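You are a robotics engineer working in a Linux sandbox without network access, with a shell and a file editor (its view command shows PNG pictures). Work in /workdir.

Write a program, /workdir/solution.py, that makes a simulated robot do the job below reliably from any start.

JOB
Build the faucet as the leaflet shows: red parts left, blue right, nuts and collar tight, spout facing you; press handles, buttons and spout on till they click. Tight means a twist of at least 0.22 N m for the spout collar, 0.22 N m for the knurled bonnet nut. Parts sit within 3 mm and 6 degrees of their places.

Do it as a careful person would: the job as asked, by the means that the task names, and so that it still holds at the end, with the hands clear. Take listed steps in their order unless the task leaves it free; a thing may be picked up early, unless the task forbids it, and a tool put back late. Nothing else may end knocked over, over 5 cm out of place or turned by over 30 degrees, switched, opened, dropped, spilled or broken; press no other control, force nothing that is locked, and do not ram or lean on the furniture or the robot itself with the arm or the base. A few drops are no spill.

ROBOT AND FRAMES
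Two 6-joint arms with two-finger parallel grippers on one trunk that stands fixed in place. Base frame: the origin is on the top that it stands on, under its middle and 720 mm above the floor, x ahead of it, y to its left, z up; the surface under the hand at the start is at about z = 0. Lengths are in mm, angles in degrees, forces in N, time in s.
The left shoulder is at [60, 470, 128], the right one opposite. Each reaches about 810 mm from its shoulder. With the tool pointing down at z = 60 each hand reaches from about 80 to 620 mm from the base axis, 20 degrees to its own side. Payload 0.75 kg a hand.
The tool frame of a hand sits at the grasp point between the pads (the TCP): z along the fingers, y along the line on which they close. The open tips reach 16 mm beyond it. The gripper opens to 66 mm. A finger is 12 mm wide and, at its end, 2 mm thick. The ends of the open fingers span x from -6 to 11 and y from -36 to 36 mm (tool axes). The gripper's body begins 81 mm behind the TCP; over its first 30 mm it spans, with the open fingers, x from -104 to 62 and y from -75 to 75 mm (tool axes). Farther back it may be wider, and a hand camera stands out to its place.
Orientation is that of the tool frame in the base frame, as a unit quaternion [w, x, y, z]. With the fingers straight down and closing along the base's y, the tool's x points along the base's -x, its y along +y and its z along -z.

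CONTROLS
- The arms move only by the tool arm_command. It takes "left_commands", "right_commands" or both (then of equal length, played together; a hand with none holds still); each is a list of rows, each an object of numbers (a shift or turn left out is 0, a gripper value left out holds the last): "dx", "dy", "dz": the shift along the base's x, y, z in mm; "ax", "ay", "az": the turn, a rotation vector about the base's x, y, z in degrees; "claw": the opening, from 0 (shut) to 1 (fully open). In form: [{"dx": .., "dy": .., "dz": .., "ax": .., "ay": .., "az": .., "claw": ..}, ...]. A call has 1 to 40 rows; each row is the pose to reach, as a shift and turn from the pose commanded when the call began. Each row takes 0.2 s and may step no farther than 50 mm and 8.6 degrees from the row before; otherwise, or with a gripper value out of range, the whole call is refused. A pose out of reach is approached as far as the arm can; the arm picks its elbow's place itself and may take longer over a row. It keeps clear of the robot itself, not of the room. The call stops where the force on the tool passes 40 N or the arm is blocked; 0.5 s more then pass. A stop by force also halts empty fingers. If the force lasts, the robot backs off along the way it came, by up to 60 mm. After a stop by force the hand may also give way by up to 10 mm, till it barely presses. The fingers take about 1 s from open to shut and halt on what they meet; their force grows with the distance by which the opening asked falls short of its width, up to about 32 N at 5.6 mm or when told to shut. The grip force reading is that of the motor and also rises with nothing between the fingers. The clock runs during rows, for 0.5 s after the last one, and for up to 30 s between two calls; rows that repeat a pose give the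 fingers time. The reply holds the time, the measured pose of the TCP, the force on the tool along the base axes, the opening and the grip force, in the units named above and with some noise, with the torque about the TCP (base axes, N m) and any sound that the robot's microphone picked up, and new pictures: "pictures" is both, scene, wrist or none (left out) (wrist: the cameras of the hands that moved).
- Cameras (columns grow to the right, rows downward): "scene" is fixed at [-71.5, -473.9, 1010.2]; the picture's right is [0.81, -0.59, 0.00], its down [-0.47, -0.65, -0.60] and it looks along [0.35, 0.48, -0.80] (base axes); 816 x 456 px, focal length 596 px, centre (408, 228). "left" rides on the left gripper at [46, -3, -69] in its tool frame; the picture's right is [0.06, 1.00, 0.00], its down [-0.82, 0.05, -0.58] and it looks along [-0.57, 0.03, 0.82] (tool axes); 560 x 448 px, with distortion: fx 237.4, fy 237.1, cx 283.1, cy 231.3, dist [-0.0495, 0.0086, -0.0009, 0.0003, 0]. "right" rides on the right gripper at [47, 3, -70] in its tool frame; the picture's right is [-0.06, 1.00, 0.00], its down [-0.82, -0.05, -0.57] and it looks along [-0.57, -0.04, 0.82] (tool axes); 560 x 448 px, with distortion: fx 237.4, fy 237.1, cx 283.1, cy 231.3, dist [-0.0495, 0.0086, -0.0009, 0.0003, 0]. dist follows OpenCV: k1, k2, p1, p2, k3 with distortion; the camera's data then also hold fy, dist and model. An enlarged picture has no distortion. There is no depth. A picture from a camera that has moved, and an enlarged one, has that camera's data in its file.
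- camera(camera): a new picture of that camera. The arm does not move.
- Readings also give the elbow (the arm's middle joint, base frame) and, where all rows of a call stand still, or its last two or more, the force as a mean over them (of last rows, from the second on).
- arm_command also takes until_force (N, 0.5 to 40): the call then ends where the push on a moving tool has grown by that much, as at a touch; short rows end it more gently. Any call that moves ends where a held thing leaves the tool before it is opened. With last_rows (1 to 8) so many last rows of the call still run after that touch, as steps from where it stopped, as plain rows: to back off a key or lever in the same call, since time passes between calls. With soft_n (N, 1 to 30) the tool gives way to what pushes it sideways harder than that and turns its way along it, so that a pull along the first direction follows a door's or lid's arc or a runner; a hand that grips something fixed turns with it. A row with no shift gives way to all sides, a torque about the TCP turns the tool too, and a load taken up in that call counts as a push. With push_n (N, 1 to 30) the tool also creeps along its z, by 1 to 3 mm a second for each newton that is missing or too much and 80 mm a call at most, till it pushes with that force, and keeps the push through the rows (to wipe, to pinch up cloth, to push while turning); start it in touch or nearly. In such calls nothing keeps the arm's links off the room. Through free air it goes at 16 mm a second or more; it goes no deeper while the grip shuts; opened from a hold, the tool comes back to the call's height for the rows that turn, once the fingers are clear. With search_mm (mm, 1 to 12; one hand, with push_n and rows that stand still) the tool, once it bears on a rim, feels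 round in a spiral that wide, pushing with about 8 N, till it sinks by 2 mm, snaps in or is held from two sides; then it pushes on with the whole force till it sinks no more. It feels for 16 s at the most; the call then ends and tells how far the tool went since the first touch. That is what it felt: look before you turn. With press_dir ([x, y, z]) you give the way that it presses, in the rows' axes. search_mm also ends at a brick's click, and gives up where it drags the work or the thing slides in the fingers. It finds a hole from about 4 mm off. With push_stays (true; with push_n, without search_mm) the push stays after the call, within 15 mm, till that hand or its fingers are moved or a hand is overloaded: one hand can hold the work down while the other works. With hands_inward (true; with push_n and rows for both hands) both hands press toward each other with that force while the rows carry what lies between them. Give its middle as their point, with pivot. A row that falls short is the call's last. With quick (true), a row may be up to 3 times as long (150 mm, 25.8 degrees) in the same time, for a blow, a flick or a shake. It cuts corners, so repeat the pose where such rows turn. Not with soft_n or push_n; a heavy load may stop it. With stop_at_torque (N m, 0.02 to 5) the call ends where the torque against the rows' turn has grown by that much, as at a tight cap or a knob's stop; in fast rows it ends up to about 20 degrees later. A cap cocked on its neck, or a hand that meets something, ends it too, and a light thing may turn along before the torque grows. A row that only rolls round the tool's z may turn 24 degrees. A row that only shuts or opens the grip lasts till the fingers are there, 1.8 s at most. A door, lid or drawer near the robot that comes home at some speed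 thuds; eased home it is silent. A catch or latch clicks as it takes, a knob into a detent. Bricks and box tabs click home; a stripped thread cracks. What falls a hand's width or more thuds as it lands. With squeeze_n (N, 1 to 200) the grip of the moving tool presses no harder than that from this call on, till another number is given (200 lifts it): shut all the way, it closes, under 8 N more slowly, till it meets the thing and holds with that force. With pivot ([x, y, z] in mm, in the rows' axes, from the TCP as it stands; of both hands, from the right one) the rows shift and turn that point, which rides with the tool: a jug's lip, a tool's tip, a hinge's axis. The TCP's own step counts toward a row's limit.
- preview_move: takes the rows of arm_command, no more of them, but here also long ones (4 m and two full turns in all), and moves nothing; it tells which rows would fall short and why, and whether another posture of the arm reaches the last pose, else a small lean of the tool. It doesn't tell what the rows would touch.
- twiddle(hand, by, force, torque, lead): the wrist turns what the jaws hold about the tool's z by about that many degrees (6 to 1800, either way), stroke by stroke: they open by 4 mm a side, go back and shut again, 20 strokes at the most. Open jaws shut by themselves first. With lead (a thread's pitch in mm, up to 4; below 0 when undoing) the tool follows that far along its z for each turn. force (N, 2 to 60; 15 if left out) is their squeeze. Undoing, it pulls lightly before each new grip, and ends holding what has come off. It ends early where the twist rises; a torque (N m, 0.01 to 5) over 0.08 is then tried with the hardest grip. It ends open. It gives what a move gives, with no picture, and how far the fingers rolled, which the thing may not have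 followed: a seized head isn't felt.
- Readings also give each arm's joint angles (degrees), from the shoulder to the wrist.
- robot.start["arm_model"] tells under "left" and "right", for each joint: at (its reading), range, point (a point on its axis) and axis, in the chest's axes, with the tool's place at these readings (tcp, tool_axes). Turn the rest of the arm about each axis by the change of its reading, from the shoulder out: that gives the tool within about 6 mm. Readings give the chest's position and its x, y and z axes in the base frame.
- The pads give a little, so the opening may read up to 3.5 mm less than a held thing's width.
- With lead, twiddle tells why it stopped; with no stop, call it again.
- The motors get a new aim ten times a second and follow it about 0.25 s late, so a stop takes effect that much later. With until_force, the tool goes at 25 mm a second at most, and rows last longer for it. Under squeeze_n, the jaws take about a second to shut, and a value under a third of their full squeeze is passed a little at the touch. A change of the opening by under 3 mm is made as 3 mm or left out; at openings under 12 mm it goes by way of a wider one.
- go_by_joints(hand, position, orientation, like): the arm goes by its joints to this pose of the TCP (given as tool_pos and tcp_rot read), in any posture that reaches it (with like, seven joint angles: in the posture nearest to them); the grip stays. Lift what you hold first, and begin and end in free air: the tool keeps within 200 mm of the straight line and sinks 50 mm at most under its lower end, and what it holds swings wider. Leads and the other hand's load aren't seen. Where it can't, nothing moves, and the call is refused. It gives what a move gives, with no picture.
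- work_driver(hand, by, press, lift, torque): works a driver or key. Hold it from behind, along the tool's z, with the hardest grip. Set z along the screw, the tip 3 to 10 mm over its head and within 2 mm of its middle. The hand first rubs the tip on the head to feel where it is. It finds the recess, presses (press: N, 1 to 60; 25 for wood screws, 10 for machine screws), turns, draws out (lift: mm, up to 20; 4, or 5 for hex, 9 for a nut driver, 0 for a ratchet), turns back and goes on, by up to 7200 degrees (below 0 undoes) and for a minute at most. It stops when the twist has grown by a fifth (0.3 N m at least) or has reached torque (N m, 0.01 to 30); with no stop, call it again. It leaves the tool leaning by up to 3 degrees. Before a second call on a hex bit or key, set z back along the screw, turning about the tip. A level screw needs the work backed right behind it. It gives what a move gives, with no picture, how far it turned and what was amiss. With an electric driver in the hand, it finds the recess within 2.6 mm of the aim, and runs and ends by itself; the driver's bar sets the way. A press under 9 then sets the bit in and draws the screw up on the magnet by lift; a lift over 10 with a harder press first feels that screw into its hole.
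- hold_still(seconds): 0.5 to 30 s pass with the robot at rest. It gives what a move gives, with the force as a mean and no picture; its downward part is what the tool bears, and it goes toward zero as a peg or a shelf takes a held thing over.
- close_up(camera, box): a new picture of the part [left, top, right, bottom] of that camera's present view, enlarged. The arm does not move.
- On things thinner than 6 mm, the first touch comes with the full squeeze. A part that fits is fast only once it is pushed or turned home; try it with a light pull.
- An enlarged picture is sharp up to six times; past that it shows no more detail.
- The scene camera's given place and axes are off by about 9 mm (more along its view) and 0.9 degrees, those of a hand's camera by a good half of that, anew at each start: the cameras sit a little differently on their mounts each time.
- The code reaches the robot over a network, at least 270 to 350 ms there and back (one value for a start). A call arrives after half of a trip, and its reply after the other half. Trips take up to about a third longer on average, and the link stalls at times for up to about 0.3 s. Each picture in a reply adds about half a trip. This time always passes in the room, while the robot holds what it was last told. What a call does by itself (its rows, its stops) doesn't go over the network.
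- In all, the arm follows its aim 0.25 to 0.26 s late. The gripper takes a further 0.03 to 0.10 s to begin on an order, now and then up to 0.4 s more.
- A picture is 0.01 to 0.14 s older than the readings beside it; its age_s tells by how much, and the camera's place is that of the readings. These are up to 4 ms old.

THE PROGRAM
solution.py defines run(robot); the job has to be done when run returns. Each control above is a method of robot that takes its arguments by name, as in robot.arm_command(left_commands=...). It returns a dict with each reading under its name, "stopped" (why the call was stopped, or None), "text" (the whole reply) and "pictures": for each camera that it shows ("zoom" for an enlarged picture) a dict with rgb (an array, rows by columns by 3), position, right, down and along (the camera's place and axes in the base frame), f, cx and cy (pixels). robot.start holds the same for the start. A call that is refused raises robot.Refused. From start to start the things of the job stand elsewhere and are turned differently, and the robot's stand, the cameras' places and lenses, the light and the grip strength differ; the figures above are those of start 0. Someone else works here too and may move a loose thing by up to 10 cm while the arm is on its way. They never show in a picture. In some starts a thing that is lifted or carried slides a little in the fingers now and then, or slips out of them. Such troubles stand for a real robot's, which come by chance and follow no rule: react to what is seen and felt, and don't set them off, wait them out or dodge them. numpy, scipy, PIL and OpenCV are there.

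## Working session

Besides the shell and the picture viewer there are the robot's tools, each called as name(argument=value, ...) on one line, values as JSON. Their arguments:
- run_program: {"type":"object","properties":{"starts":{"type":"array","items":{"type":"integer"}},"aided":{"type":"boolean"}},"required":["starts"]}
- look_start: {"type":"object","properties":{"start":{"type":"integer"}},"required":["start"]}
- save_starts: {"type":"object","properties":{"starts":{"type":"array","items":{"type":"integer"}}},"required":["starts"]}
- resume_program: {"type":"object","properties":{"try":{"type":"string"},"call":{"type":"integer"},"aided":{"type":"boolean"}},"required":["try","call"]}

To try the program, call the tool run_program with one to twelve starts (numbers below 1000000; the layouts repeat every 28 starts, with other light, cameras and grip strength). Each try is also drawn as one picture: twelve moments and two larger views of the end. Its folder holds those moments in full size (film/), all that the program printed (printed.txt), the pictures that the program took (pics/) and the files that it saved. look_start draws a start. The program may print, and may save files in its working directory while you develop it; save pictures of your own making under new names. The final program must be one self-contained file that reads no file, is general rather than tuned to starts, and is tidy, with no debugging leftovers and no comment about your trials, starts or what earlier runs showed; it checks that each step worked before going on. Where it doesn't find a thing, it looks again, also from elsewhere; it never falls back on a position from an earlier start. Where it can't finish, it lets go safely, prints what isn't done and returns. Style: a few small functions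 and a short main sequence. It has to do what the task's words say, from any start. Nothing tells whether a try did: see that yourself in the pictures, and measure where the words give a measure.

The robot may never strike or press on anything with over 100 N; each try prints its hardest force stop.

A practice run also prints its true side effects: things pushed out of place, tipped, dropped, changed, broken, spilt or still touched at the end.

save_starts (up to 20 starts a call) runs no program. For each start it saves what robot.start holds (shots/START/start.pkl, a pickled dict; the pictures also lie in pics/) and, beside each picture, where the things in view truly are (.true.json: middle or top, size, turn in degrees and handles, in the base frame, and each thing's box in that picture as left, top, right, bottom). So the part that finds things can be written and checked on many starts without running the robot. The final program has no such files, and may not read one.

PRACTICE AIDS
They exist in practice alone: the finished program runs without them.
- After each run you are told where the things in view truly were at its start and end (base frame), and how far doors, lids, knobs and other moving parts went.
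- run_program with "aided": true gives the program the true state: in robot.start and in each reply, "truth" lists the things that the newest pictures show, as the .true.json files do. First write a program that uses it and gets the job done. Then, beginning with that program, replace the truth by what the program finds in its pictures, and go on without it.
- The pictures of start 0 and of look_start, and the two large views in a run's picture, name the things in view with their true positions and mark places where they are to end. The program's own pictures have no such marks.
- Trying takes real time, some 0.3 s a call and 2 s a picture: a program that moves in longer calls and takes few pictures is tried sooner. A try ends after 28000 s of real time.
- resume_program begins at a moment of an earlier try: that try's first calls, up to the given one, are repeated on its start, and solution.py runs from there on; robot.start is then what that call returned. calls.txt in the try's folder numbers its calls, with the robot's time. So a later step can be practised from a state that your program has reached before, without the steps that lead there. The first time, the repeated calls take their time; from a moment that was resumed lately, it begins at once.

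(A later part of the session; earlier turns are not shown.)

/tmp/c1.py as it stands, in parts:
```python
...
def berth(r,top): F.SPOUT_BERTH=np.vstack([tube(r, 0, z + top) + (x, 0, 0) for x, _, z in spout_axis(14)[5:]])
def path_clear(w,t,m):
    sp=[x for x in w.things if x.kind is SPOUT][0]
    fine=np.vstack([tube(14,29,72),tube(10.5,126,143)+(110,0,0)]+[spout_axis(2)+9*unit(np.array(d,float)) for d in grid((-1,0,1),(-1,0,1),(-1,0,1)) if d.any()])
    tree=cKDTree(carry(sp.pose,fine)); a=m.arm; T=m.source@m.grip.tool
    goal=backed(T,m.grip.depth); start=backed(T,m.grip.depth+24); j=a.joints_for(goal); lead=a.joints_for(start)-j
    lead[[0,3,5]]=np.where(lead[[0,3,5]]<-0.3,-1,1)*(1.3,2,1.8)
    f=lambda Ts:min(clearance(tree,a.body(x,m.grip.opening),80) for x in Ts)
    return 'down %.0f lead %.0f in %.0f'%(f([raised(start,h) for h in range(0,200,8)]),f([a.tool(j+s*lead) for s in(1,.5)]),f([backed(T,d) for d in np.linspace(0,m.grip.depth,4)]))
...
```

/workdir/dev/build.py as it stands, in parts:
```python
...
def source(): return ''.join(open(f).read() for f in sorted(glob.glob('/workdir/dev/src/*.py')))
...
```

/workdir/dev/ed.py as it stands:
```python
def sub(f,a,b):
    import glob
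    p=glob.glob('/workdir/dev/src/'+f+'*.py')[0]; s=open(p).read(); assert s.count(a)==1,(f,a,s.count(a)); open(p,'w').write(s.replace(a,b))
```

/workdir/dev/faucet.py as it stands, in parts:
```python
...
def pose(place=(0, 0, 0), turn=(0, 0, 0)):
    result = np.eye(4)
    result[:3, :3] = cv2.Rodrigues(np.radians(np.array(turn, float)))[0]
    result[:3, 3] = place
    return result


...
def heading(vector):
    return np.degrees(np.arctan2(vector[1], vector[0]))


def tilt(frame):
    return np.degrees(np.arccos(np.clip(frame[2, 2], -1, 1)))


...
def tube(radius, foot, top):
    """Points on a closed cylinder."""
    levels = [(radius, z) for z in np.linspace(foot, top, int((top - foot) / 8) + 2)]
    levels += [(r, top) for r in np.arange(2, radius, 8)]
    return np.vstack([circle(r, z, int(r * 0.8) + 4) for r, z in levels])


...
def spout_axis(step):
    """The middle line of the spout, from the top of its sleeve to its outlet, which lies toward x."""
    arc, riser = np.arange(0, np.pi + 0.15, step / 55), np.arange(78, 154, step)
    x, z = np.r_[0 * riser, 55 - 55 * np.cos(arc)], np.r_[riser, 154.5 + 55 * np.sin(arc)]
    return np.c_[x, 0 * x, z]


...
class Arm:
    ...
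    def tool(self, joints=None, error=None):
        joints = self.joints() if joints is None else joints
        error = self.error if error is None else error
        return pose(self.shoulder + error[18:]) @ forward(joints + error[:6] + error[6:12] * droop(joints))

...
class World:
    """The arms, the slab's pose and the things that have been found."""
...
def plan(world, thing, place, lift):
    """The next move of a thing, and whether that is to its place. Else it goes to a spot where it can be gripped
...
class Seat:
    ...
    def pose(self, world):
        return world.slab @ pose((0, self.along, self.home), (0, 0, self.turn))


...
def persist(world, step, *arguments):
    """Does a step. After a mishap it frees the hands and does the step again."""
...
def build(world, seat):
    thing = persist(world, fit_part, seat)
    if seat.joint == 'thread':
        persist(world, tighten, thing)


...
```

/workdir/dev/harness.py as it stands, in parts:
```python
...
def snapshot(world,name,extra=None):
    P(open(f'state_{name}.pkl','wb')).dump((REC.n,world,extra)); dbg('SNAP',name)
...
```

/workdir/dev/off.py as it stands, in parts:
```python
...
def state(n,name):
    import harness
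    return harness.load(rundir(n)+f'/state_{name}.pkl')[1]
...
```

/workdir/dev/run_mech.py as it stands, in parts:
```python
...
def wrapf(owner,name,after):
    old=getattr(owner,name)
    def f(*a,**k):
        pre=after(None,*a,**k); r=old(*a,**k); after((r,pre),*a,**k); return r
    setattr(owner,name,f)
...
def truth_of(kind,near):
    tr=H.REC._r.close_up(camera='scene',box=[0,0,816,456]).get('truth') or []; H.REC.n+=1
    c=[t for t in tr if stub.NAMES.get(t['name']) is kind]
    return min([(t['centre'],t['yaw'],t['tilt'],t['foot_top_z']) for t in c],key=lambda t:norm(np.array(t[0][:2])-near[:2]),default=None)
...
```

View /workdir/out/a.jpg

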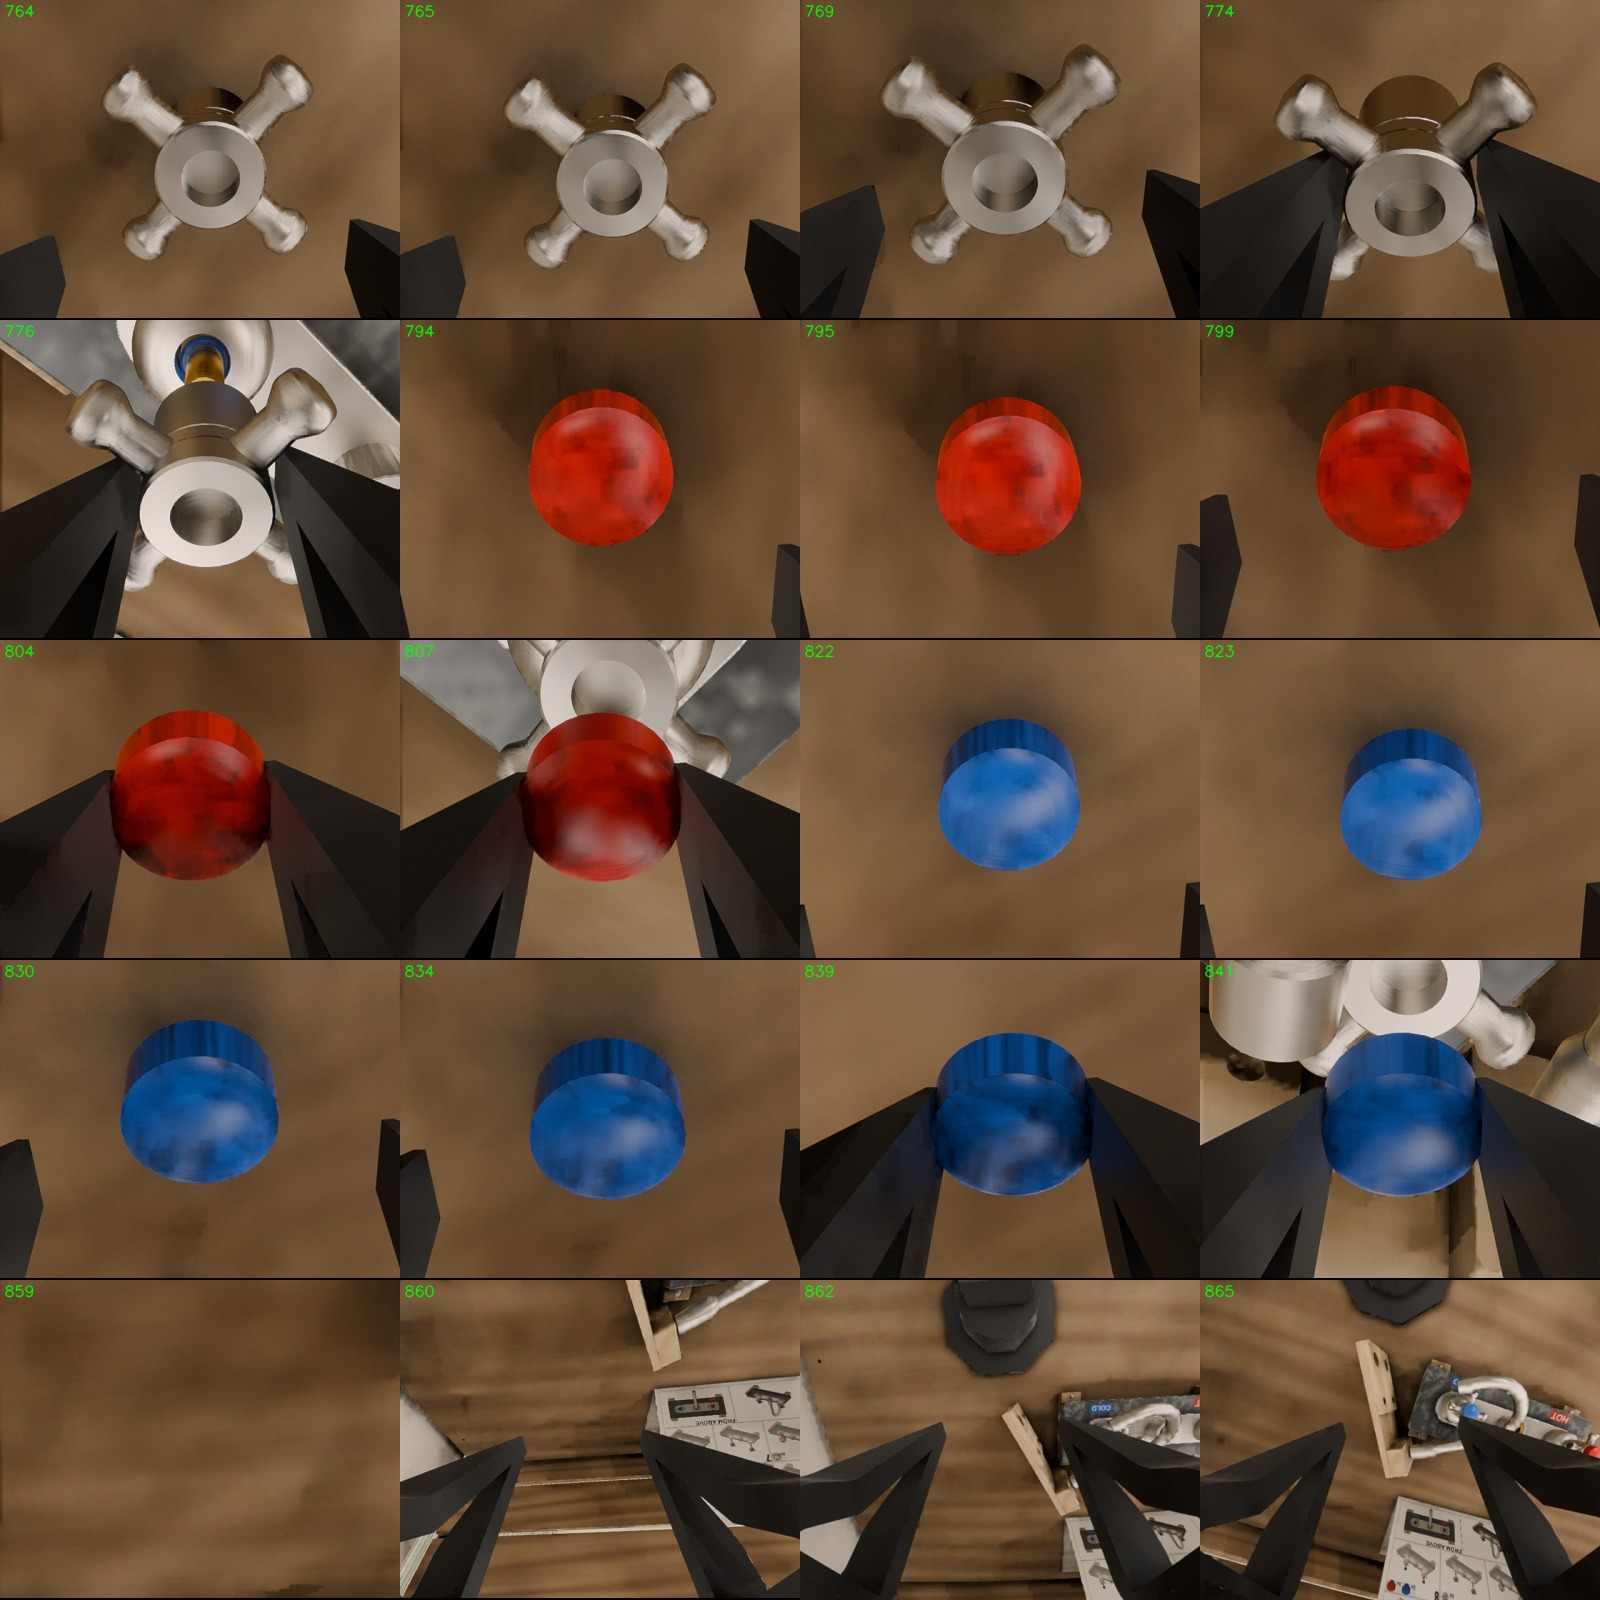

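```bash
cd /workdir; cat > /tmp/c2.py <<'EOF'
exec(open('/tmp/c1.py').read().split('cases=')[0])
NEW=F.HAND
OLD=np.vstack([box((-36, -76, -112), (32, 76, -80), 14), box((-105, -26, -142), (-30, 26, -98), 14), box((40, -12, -95), (66, 12, -58), 12), box((-32, -32, -230), (32, 32, -112), 22)])
for name,hand in(('old',OLD),('new',NEW)):
  for r,top in((0,0),(14,10)):
   for dx,dy in((0,0),(4,0),(-4,0),(0,4),(0,-4)):
    F.HAND=hand; berth(max(r,9),top)
    if r==0: F.SPOUT_BERTH=SPOUT_CLOUD
    w=state('48:157','surveyed'); i=11; k=BLUE_BUTTON
    for a in w.arms: a.tried=[]
    for seat in SEATS[:i]:
        c=[t for t in w.things if t.kind is seat.kind and not t.fitted]
        if c: t=max(c,key=lambda t:t.pose[1,3]*seat.along); t.pose=seat.pose(w); t.fitted=True
    t=[t for t in w.things if t.kind is k][0]; seat=SEATS[i]; t.pose=pose((dx,dy,0))@t.pose
    m,d=plan(w,t,seat.pose(w),seat.entry-seat.home+28); F.HAND=NEW
    print(name,r,dx,dy,m.arm.side,'cost %.0f lean %.0f'%(m.cost,180-tilt(m.grip.tool)),'yaw %.0f'%heading((m.source@m.grip.tool)[:,0]),d,path_clear(w,t,m),flush=True)
EOF
dev/py /tmp/c2.py
```

```text
old 0 0 0 right cost 4 lean 12 yaw 75 True down 27 lead 27 in 24
old 0 4 0 right cost 4 lean 12 yaw 75 True down 26 lead 26 in 23
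old 0 -4 0 right cost 2 lean 0 yaw 60 True down 14 lead 7 in 15
old 0 0 4 right cost 4 lean 12 yaw 75 True down 23 lead 24 in 20
old 0 0 -4 right cost 2 lean 0 yaw 60 True down 10 lead 8 in 16
old 14 0 0 right cost 4 lean 12 yaw 75 True down 27 lead 27 in 24
old 14 4 0 right cost 4 lean 12 yaw 75 True down 26 lead 26 in 23
old 14 -4 0 right cost 4 lean 12 yaw 75 True down 28 lead 29 in 25
old 14 0 4 right cost 5 lean 12 yaw 75 True down 23 lead 24 in 20
old 14 0 -4 right cost 4 lean 12 yaw 75 True down 29 lead 29 in 28
new 0 0 0 right cost 4 lean 12 yaw 75 True down 27 lead 27 in 24
new 0 4 0 right cost 4 lean 12 yaw 75 True down 26 lead 26 in 23
new 0 -4 0 right cost 2 lean 0 yaw 60 True down 14 lead 7 in 15
new 0 0 4 right cost 4 lean 12 yaw 75 True down 23 lead 24 in 20
new 0 0 -4 right cost 2 lean 0 yaw 60 True down 10 lead 8 in 16
new 14 0 0 right cost 4 lean 12 yaw 75 True down 27 lead 27 in 24
new 14 4 0 right cost 4 lean 12 yaw 75 True down 26 lead 26 in 23
new 14 -4 0 right cost 4 lean 12 yaw 75 True down 28 lead 29 in 25
new 14 0 4 right cost 5 lean 12 yaw 75 True down 23 lead 24 in 20
new 14 0 -4 right cost 4 lean 12 yaw 75 True down 29 lead 29 in 28
```

```bash
cd /workdir; cat > /tmp/e2.py <<'EOF'
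import sys; sys.path.insert(0,'dev')
from ed import sub
sub('c', "np.vstack([tube(18, 0, z + 12) + (x, 0, 0) for x, _, z in spout_axis(20)[4:]])", "np.vstack([tube(16, 0, z + 11) + (x, 0, 0) for x, _, z in spout_axis(14)[5:]])")
EOF
python3 /tmp/e2.py
cat > dev/body_spout.py <<'EOF'
import os
AIDED=True
START=int(os.getcwd().split('start')[-1]) if 'start' in os.getcwd() else 0
rng=np.random.default_rng(START); ERR=[None]
_put=F.put_on
def put2(w,arm,entry,place,short):
    a=rng.random()*6.3; e=pose(np.r_[np.cos(a),np.sin(a),0]*(1.0+rng.random()*1.2)*(START%2)); dbg('ERR',e[:3,3],'jaws',heading((place@inv(arm.hold))[:,1]))
    return _put(w,arm,e@entry,e@place,short)
F.put_on=put2
def _sw(r,arm,turn):
    if r is None: dbg('SWIVEL',turn,'truth',truth_of(SPOUT,arm.tool()[:3,3]))
    else: dbg('SWIVELLED truth',truth_of(SPOUT,arm.tool()[:3,3]))
wrapf(F,'swivel',_sw)
def main(R):
    w=World(R)
    persist(w,survey); H.snapshot(w,'surveyed')
    try:
        build(w,SEATS[12]); dbg('DONE',truth_of(SPOUT,w.slab[:3,3]),w.slab[:2,3])
    except Trouble as t: F.print('GIVING UP',t)
    persist(w,finish)
EOF
cp dev/body_spout.py /tmp/body.py; dev/mk
```

```text
(no output)
```

run_program(starts=[162,157,151,149,143,141,137,135,133,136], aided=true)

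```text
start 162: the program ran to its end; ended at 365 s after 136 calls; force stops 0; side effects: none; picture: runs/050_start162/film.png
truly, at the start (base frame, mm): faucet deck plate middle [421.0, -8.0, 6.0], turned -88.0 degrees; red valve cartridge middle [169.0, -549.0, 33.0], turned -89.0 degrees; handle dome middle [309.0, 137.0, 16.0], turned -86.0 degrees; blue valve cartridge middle [221.0, -605.0, 33.0], turned -66.0 degrees; handle dome middle [271.0, 259.0, 16.0], turned 87.0 degrees; spout collar middle [448.0, 206.0, 14.0], turned -32.0 degrees; knurled bonnet nut middle [123.0, 202.0, 10.0], turned -29.0 degrees; cross handle middle [176.0, -151.0, 17.0], turned 73.0 degrees; red index button middle [403.0, -320.0, 9.0], turned -51.0 degrees; knurled bonnet nut middle [245.0, 388.0, 10.0], turned 45.0 degrees; cross handle middle [327.0, -634.0, 17.0], turned 107.0 degrees; blue index button middle [282.0, -324.0, 9.0], turned -173.0 degrees; gooseneck spout middle [448.0, -462.0, 120.0], turned 8.0 degrees; faucet parts block middle [356.0, -419.0, 20.0], turned -82.0 degrees; leaflet middle [599.0, -97.0, 133.0], turned -97.0 degrees
truly, at the end (base frame, mm): faucet deck plate middle [421.0, -8.0, 6.0], turned -88.0 degrees; red valve cartridge middle [169.0, -549.0, 33.0], turned -89.0 degrees; handle dome middle [309.0, 137.0, 16.0], turned -86.0 degrees; blue valve cartridge middle [221.0, -605.0, 33.0], turned -66.0 degrees; handle dome middle [271.0, 259.0, 16.0], turned 87.0 degrees; spout collar middle [448.0, 206.0, 14.0], turned -32.0 degrees; knurled bonnet nut middle [123.0, 202.0, 10.0], turned -29.0 degrees; cross handle middle [176.0, -151.0, 17.0], turned 73.0 degrees; red index button middle [403.0, -320.0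, 9.0], turned -51.0 degrees; knurled bonnet nut middle [245.0, 388.0, 10.0], turned 45.0 degrees; cross handle middle [327.0, -634.0, 17.0], turned 107.0 degrees; blue index button middle [282.0, -324.0, 9.0], turned -173.0 degrees; gooseneck spout middle [232.0, -139.0, 173.0], turned -91.0 degrees; faucet parts block middle [356.0, -418.0, 20.0], turned -82.0 degrees

start 157: the program ran to its end; ended at 371 s after 138 calls; force stops 0; side effects: none; picture: runs/050_start157/film.png
truly, at the start (base frame, mm): faucet deck plate middle [347.0, 60.0, 6.0], turned -1.0 degrees; red valve cartridge middle [144.0, -568.0, 33.0], turned -107.0 degrees; handle dome middle [309.0, 227.0, 16.0], turned 102.0 degrees; blue valve cartridge middle [424.0, -239.0, 33.0], turned -163.0 degrees; handle dome middle [406.0, -152.0, 16.0], turned 129.0 degrees; spout collar middle [431.0, 154.0, 14.0], turned -12.0 degrees; knurled bonnet nut middle [183.0, 201.0, 10.0], turned -170.0 degrees; cross handle middle [211.0, -607.0, 17.0], turned 84.0 degrees; red index button middle [379.0, -625.0, 9.0], turned -40.0 degrees; knurled bonnet nut middle [521.0, 192.0, 10.0], turned -106.0 degrees; cross handle middle [485.0, -425.0, 17.0], turned -134.0 degrees; blue index button middle [342.0, -583.0, 9.0], turned 74.0 degrees; gooseneck spout middle [404.0, -500.0, 120.0], turned 0.0 degrees; faucet parts block middle [319.0, -445.0, 20.0], turned -90.0 degrees; leaflet middle [611.0, -120.0, 133.0], turned -90.0 degrees
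truly, at the end (base frame, mm): faucet deck plate middle [347.0, 60.0, 6.0], turned -1.0 degrees; red valve cartridge middle [144.0, -568.0, 33.0], turned -107.0 degrees; handle dome middle [309.0, 227.0, 16.0], turned 102.0 degrees; blue valve cartridge middle [424.0, -239.0, 33.0], turned -163.0 degrees; handle dome middle [406.0, -152.0, 16.0], turned 129.0 degrees; spout collar middle [431.0, 154.0, 14.0], turned -12.0 degrees; knurled bonnet nut middle [183.0, 201.0, 10.0], turned -170.0 degrees; cross handle middle [211.0, -607.0, 17.0], turned 84.0 degrees; red index button middle [379.0, -625.0, 9.0], turned -40.0 degrees; knurled bonnet nut middle [521.0, 192.0, 10.0], turned -106.0 degrees; cross handle middle [485.0, -425.0, 17.0], turned -134.0 degrees; blue index button middle [342.0, -583.0, 9.0], turned 74.0 degrees; gooseneck spout middle [232.0, -189.0, 173.0], turned -91.0 degrees; faucet parts block middle [319.0, -445.0, 20.0], turned -90.0 degrees

start 151: the program ran to its end; ended at 363 s after 139 calls; force stops 0; side effects: none; picture: runs/050_start151/film.png
truly, at the start (base frame, mm): faucet deck plate middle [329.0, 41.0, 6.0], turned -11.0 degrees; red valve cartridge middle [425.0, -326.0, 33.0], turned -111.0 degrees; handle dome middle [105.0, 280.0, 16.0], turned -134.0 degrees; blue valve cartridge middle [386.0, -335.0, 33.0], turned -99.0 degrees; handle dome middle [109.0, -22.0, 16.0], turned 47.0 degrees; spout collar middle [386.0, 229.0, 14.0], turned -59.0 degrees; knurled bonnet nut middle [53.0, 130.0, 10.0], turned -171.0 degrees; cross handle middle [170.0, -636.0, 17.0], turned 58.0 degrees; red index button middle [339.0, -189.0, 9.0], turned -7.0 degrees; knurled bonnet nut middle [218.0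, 158.0, 10.0], turned 97.0 degrees; blue index button middle [318.0, -232.0, 9.0], turned -7.0 degrees; gooseneck spout middle [387.0, -503.0, 120.0], turned 10.0 degrees; faucet parts block middle [294.0, -462.0, 20.0], turned -80.0 degrees; leaflet middle [566.0, -251.0, 133.0], turned -90.0 degrees
truly, at the end (base frame, mm): faucet deck plate middle [329.0, 41.0, 6.0], turned -11.0 degrees; red valve cartridge middle [425.0, -326.0, 33.0], turned -111.0 degrees; handle dome middle [105.0, 280.0, 16.0], turned -134.0 degrees; blue valve cartridge middle [386.0, -335.0, 33.0], turned -99.0 degrees; handle dome middle [109.0, -22.0, 16.0], turned 47.0 degrees; spout collar middle [386.0, 229.0, 14.0], turned -59.0 degrees; knurled bonnet nut middle [53.0, 130.0, 10.0], turned -171.0 degrees; cross handle middle [170.0, -636.0, 17.0], turned 58.0 degrees; red index button middle [339.0, -189.0, 9.0], turned -7.0 degrees; knurled bonnet nut middle [218.0, 158.0, 10.0], turned 97.0 degrees; blue index button middle [318.0, -232.0, 9.0], turned -7.0 degrees; gooseneck spout middle [182.0, -189.0, 173.0], turned -91.0 degrees; faucet parts block middle [295.0, -461.0, 20.0], turned -80.0 degrees; leaflet middle [566.0, -251.0, 133.0], turned -90.0 degrees

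start 149: the program ran to its end; ended at 454 s after 178 calls; force stops 0; side effects: none; picture: runs/050_start149/film.png
truly, at the start (base frame, mm): faucet deck plate middle [276.0, 284.0, 6.0], turned 6.0 degrees; red valve cartridge middle [357.0, -131.0, 33.0], turned 91.0 degrees; handle dome middle [271.0, 554.0, 16.0], turned -85.0 degrees; blue valve cartridge middle [293.0, -372.0, 33.0], turned -87.0 degrees; handle dome middle [446.0, 388.0, 16.0], turned -164.0 degrees; spout collar middle [387.0, 483.0, 14.0], turned -79.0 degrees; knurled bonnet nut middle [210.0, 444.0, 10.0], turned -145.0 degrees; cross handle middle [32.0, -191.0, 17.0], turned 178.0 degrees; red index button middle [202.0, -135.0, 9.0], turned -4.0 degrees; knurled bonnet nut middle [472.0, 541.0, 10.0], turned 27.0 degrees; cross handle middle [493.0, -201.0, 17.0], turned 153.0 degrees; blue index button middle [426.0, -390.0, 9.0], turned 55.0 degrees; gooseneck spout middle [404.0, -274.0, 120.0], turned 5.0 degrees; faucet parts block middle [315.0, -225.0, 20.0], turned -85.0 degrees; leaflet middle [623.0, 102.0, 133.0], turned -90.0 degrees
truly, at the end (base frame, mm): faucet deck plate middle [276.0, 284.0, 6.0], turned 6.0 degrees; red valve cartridge middle [357.0, -131.0, 33.0], turned 91.0 degrees; handle dome middle [271.0, 554.0, 16.0], turned -85.0 degrees; blue valve cartridge middle [293.0, -372.0, 33.0], turned -87.0 degrees; handle dome middle [446.0, 388.0, 16.0], turned -164.0 degrees; spout collar middle [387.0, 483.0, 14.0], turned -79.0 degrees; knurled bonnet nut middle [210.0, 444.0, 10.0], turned -145.0 degrees; cross handle middle [32.0, -191.0, 17.0], turned 178.0 degrees; red index button middle [202.0, -135.0, 9.0], turned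 -4.0 degrees; knurled bonnet nut middle [472.0, 541.0, 10.0], turned 27.0 degrees; cross handle middle [493.0, -201.0, 17.0], turned 153.0 degrees; blue index button middle [426.0, -390.0, 9.0], turned 55.0 degrees; gooseneck spout middle [232.0, 59.0, 173.0], turned -89.0 degrees; faucet parts block middle [316.0, -228.0, 20.0], turned -84.0 degrees

start 143: the program ran to its end; ended at 378 s after 140 calls; force stops 0; side effects: none; picture: runs/050_start143/film.png
truly, at the start (base frame, mm): faucet deck plate middle [391.0, -118.0, 6.0], turned -97.0 degrees; red valve cartridge middle [381.0, -338.0, 33.0], turned 72.0 degrees; handle dome middle [78.0, -196.0, 16.0], turned -19.0 degrees; blue valve cartridge middle [191.0, -542.0, 33.0], turned -113.0 degrees; handle dome middle [147.0, 59.0, 16.0], turned 0.0 degrees; spout collar middle [364.0, 185.0, 14.0], turned -157.0 degrees; knurled bonnet nut middle [238.0, 176.0, 10.0], turned 115.0 degrees; cross handle middle [207.0, -671.0, 17.0], turned -6.0 degrees; red index button middle [435.0, -219.0, 9.0], turned 14.0 degrees; knurled bonnet nut middle [486.0, 266.0, 10.0], turned 111.0 degrees; cross handle middle [301.0, -674.0, 17.0], turned 138.0 degrees; blue index button middle [170.0, -271.0, 9.0], turned 55.0 degrees; gooseneck spout middle [434.0, -592.0, 120.0], turned 2.0 degrees; faucet parts block middle [348.0, -539.0, 20.0], turned -88.0 degrees; leaflet middle [578.0, -189.0, 133.0], turned -91.0 degrees
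truly, at the end (base frame, mm): faucet deck plate middle [391.0, -118.0, 6.0], turned -97.0 degrees; red valve cartridge middle [381.0, -338.0, 33.0], turned 72.0 degrees; handle dome middle [78.0, -196.0, 16.0], turned -19.0 degrees; blue valve cartridge middle [191.0, -542.0, 33.0], turned -113.0 degrees; handle dome middle [147.0, 59.0, 16.0], turned 0.0 degrees; spout collar middle [364.0, 185.0, 14.0], turned -157.0 degrees; knurled bonnet nut middle [238.0, 176.0, 10.0], turned 115.0 degrees; cross handle middle [207.0, -671.0, 17.0], turned -6.0 degrees; red index button middle [435.0, -219.0, 9.0], turned 14.0 degrees; knurled bonnet nut middle [486.0, 266.0, 10.0], turned 111.0 degrees; cross handle middle [301.0, -674.0, 17.0], turned 138.0 degrees; blue index button middle [170.0, -271.0, 9.0], turned 55.0 degrees; gooseneck spout middle [232.0, -240.0, 173.0], turned -90.0 degrees; faucet parts block middle [347.0, -539.0, 20.0], turned -88.0 degrees; leaflet middle [578.0, -189.0, 133.0], turned -91.0 degrees

start 141: the program ran to its end; ended at 450 s after 184 calls; force stops 0; side effects: none; picture: runs/050_start141/film.png
truly, at the start (base frame, mm): faucet deck plate middle [339.0, 391.0, 6.0], turned -3.0 degrees; red valve cartridge middle [171.0, -252.0, 33.0], turned 165.0 degrees; handle dome middle [126.0, 229.0, 16.0], turned 147.0 degrees; blue valve cartridge middle [188.0, -376.0, 33.0], turned 178.0 degrees; handle dome middle [157.0, 65.0, 16.0], turned -113.0 degrees; spout collar middle [429.0, 24.0, 14.0], turned 80.0 degrees; knurled bonnet nut middle [336.0, 145.0, 10.0], turned 53.0 degrees; cross handle middle [488.0, -489.0, 17.0], turned 158.0 degrees; red index button middle [411.0, -276.0, 9.0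], turned 107.0 degrees; knurled bonnet nut middle [414.0, 200.0, 10.0], turned 175.0 degrees; cross handle middle [267.0, -626.0, 17.0], turned -31.0 degrees; blue index button middle [166.0, -591.0, 9.0], turned 63.0 degrees; gooseneck spout middle [391.0, -453.0, 120.0], turned -4.0 degrees; faucet parts block middle [310.0, -391.0, 20.0], turned -94.0 degrees; leaflet middle [583.0, -7.0, 133.0], turned -87.0 degrees
truly, at the end (base frame, mm): faucet deck plate middle [339.0, 391.0, 6.0], turned -3.0 degrees; red valve cartridge middle [171.0, -252.0, 33.0], turned 165.0 degrees; handle dome middle [126.0, 229.0, 16.0], turned 147.0 degrees; handle dome middle [157.0, 65.0, 16.0], turned -113.0 degrees; spout collar middle [429.0, 24.0, 14.0], turned 80.0 degrees; knurled bonnet nut middle [336.0, 145.0, 10.0], turned 53.0 degrees; cross handle middle [488.0, -489.0, 17.0], turned 158.0 degrees; red index button middle [411.0, -276.0, 9.0], turned 107.0 degrees; knurled bonnet nut middle [414.0, 200.0, 10.0], turned 175.0 degrees; cross handle middle [267.0, -626.0, 17.0], turned -31.0 degrees; blue index button middle [166.0, -591.0, 9.0], turned 63.0 degrees; gooseneck spout middle [232.0, -139.0, 173.0], turned -91.0 degrees; faucet parts block middle [310.0, -391.0, 20.0], turned -94.0 degrees

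start 137: the program ran to its end; ended at 428 s after 165 calls; force stops 0; side effects: none; picture: runs/050_start137/film.png
truly, at the start (base frame, mm): faucet deck plate middle [292.0, 36.0, 6.0], turned -12.0 degrees; red valve cartridge middle [188.0, -226.0, 33.0], turned -8.0 degrees; handle dome middle [402.0, -221.0, 16.0], turned 123.0 degrees; blue valve cartridge middle [326.0, -538.0, 33.0], turned 128.0 degrees; handle dome middle [68.0, 130.0, 16.0], turned -121.0 degrees; spout collar middle [499.0, 94.0, 14.0], turned -12.0 degrees; knurled bonnet nut middle [174.0, 152.0, 10.0], turned 77.0 degrees; cross handle middle [354.0, -651.0, 17.0], turned -112.0 degrees; red index button middle [150.0, -155.0, 9.0], turned -161.0 degrees; knurled bonnet nut middle [216.0, 225.0, 10.0], turned -10.0 degrees; cross handle middle [73.0, -227.0, 17.0], turned 108.0 degrees; blue index button middle [265.0, -641.0, 9.0], turned -60.0 degrees; gooseneck spout middle [428.0, -496.0, 120.0], turned -4.0 degrees; faucet parts block middle [348.0, -434.0, 20.0], turned -94.0 degrees; leaflet middle [619.0, -172.0, 133.0], turned -91.0 degrees
truly, at the end (base frame, mm): faucet deck plate middle [292.0, 36.0, 6.0], turned -12.0 degrees; red valve cartridge middle [188.0, -226.0, 33.0], turned -8.0 degrees; handle dome middle [402.0, -221.0, 16.0], turned 123.0 degrees; blue valve cartridge middle [326.0, -538.0, 33.0], turned 128.0 degrees; handle dome middle [68.0, 130.0, 16.0], turned -121.0 degrees; spout collar middle [499.0, 94.0, 14.0], turned -12.0 degrees; knurled bonnet nut middle [174.0, 152.0, 10.0], turned 77.0 degrees; cross handle middle [354.0, -651.0, 17.0], turned -112.0 degrees; red index button middle [150.0, -155.0, 9.0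], turned -161.0 degrees; knurled bonnet nut middle [216.0, 225.0, 10.0], turned -10.0 degrees; cross handle middle [73.0, -227.0, 17.0], turned 108.0 degrees; blue index button middle [265.0, -641.0, 9.0], turned -60.0 degrees; gooseneck spout middle [232.0, -189.0, 173.0], turned -91.0 degrees; faucet parts block middle [347.0, -433.0, 20.0], turned -94.0 degrees

start 135: the program ran to its end; ended at 472 s after 177 calls; force stops 0; side effects: none; picture: runs/050_start135/film.png
truly, at the start (base frame, mm): faucet deck plate middle [353.0, 322.0, 6.0], turned 0.0 degrees; red valve cartridge middle [408.0, -31.0, 33.0], turned -175.0 degrees; handle dome middle [362.0, 554.0, 16.0], turned 32.0 degrees; blue valve cartridge middle [409.0, -367.0, 33.0], turned 55.0 degrees; handle dome middle [115.0, 135.0, 16.0], turned -37.0 degrees; spout collar middle [388.0, 432.0, 14.0], turned -174.0 degrees; knurled bonnet nut middle [213.0, 475.0, 10.0], turned -142.0 degrees; cross handle middle [217.0, -317.0, 17.0], turned 80.0 degrees; red index button middle [440.0, 38.0, 9.0], turned -158.0 degrees; knurled bonnet nut middle [298.0, 435.0, 10.0], turned -43.0 degrees; cross handle middle [559.0, -257.0, 17.0], turned 164.0 degrees; blue index button middle [316.0, -342.0, 9.0], turned 82.0 degrees; gooseneck spout middle [359.0, -265.0, 120.0], turned 1.0 degrees; faucet parts block middle [273.0, -211.0, 20.0], turned -89.0 degrees; leaflet middle [595.0, 57.0, 133.0], turned -91.0 degrees
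truly, at the end (base frame, mm): faucet deck plate middle [353.0, 322.0, 6.0], turned 0.0 degrees; red valve cartridge middle [408.0, -31.0, 33.0], turned -175.0 degrees; handle dome middle [362.0, 554.0, 16.0], turned 32.0 degrees; blue valve cartridge middle [409.0, -367.0, 33.0], turned 55.0 degrees; handle dome middle [115.0, 135.0, 16.0], turned -37.0 degrees; spout collar middle [388.0, 432.0, 14.0], turned -174.0 degrees; knurled bonnet nut middle [213.0, 475.0, 10.0], turned -142.0 degrees; cross handle middle [217.0, -317.0, 17.0], turned 80.0 degrees; red index button middle [440.0, 38.0, 9.0], turned -158.0 degrees; knurled bonnet nut middle [298.0, 435.0, 10.0], turned -43.0 degrees; cross handle middle [559.0, -257.0, 17.0], turned 164.0 degrees; blue index button middle [316.0, -342.0, 9.0], turned 82.0 degrees; gooseneck spout middle [232.0, 59.0, 173.0], turned -89.0 degrees; faucet parts block middle [275.0, -214.0, 20.0], turned -86.0 degrees

start 133: the program ran to its end; ended at 384 s after 154 calls; force stops 0; side effects: none; picture: runs/050_start133/film.png
truly, at the start (base frame, mm): faucet deck plate middle [368.0, 204.0, 6.0], turned -17.0 degrees; red valve cartridge middle [135.0, 18.0, 33.0], turned -132.0 degrees; handle dome middle [407.0, -43.0, 16.0], turned -105.0 degrees; blue valve cartridge middle [314.0, -406.0, 33.0], turned -110.0 degrees; handle dome middle [64.0, 132.0, 16.0], turned -97.0 degrees; spout collar middle [508.0, 327.0, 14.0], turned 171.0 degrees; knurled bonnet nut middle [116.0, 348.0, 10.0], turned -92.0 degrees; cross handle middle [397.0, -492.0, 17.0], turned 2.0 degrees; red index button middle [468.0, -29.0, 9.0], turned -87.0 degrees; knurled bonnet nut middle [221.0, 410.0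, 10.0], turned -161.0 degrees; cross handle middle [238.0, -515.0, 17.0], turned 71.0 degrees; blue index button middle [322.0, -229.0, 9.0], turned 130.0 degrees; gooseneck spout middle [405.0, -366.0, 120.0], turned 0.0 degrees; faucet parts block middle [320.0, -310.0, 20.0], turned -90.0 degrees; leaflet middle [626.0, 6.0, 133.0], turned -91.0 degrees
truly, at the end (base frame, mm): faucet deck plate middle [368.0, 204.0, 6.0], turned -17.0 degrees; red valve cartridge middle [135.0, 18.0, 33.0], turned -132.0 degrees; handle dome middle [407.0, -43.0, 16.0], turned -105.0 degrees; blue valve cartridge middle [314.0, -406.0, 33.0], turned -110.0 degrees; handle dome middle [64.0, 132.0, 16.0], turned -97.0 degrees; spout collar middle [508.0, 327.0, 14.0], turned 171.0 degrees; knurled bonnet nut middle [116.0, 348.0, 10.0], turned -92.0 degrees; cross handle middle [397.0, -492.0, 17.0], turned 2.0 degrees; red index button middle [468.0, -29.0, 9.0], turned -87.0 degrees; knurled bonnet nut middle [221.0, 410.0, 10.0], turned -161.0 degrees; cross handle middle [238.0, -515.0, 17.0], turned 71.0 degrees; blue index button middle [322.0, -229.0, 9.0], turned 130.0 degrees; gooseneck spout middle [232.0, -41.0, 173.0], turned -89.0 degrees; faucet parts block middle [319.0, -309.0, 20.0], turned -90.0 degrees

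start 136: the program ran to its end; ended at 425 s after 159 calls; force stops 0; side effects: none; picture: runs/050_start136/film.png
truly, at the start (base frame, mm): faucet deck plate middle [299.0, 167.0, 6.0], turned 165.0 degrees; red valve cartridge middle [281.0, -551.0, 33.0], turned 64.0 degrees; handle dome middle [114.0, 301.0, 16.0], turned 71.0 degrees; blue valve cartridge middle [181.0, -519.0, 33.0], turned -126.0 degrees; handle dome middle [426.0, -66.0, 16.0], turned 97.0 degrees; spout collar middle [539.0, 279.0, 14.0], turned 2.0 degrees; knurled bonnet nut middle [266.0, 279.0, 10.0], turned 82.0 degrees; cross handle middle [136.0, -133.0, 17.0], turned -133.0 degrees; red index button middle [474.0, -264.0, 9.0], turned 31.0 degrees; knurled bonnet nut middle [377.0, 351.0, 10.0], turned 52.0 degrees; cross handle middle [124.0, -324.0, 17.0], turned 173.0 degrees; blue index button middle [269.0, -441.0, 9.0], turned -87.0 degrees; gooseneck spout middle [432.0, -405.0, 120.0], turned -1.0 degrees; faucet parts block middle [347.0, -348.0, 20.0], turned -91.0 degrees; leaflet middle [603.0, -83.0, 133.0], turned -91.0 degrees
truly, at the end (base frame, mm): faucet deck plate middle [299.0, 167.0, 6.0], turned 165.0 degrees; red valve cartridge middle [281.0, -551.0, 33.0], turned 64.0 degrees; handle dome middle [114.0, 301.0, 16.0], turned 71.0 degrees; blue valve cartridge middle [181.0, -519.0, 33.0], turned -126.0 degrees; handle dome middle [426.0, -66.0, 16.0], turned 97.0 degrees; spout collar middle [539.0, 279.0, 14.0], turned 2.0 degrees; knurled bonnet nut middle [266.0, 279.0, 10.0], turned 82.0 degrees; cross handle middle [136.0, -133.0, 17.0], turned -133.0 degrees; red index button middle [474.0, -264.0, 9.0], turned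 31.0 degrees; knurled bonnet nut middle [377.0, 351.0, 10.0], turned 52.0 degrees; cross handle middle [124.0, -324.0, 17.0], turned 173.0 degrees; blue index button middle [269.0, -441.0, 9.0], turned -87.0 degrees; gooseneck spout middle [232.0, -90.0, 173.0], turned -90.0 degrees; faucet parts block middle [348.0, -350.0, 20.0], turned -89.0 degrees
```

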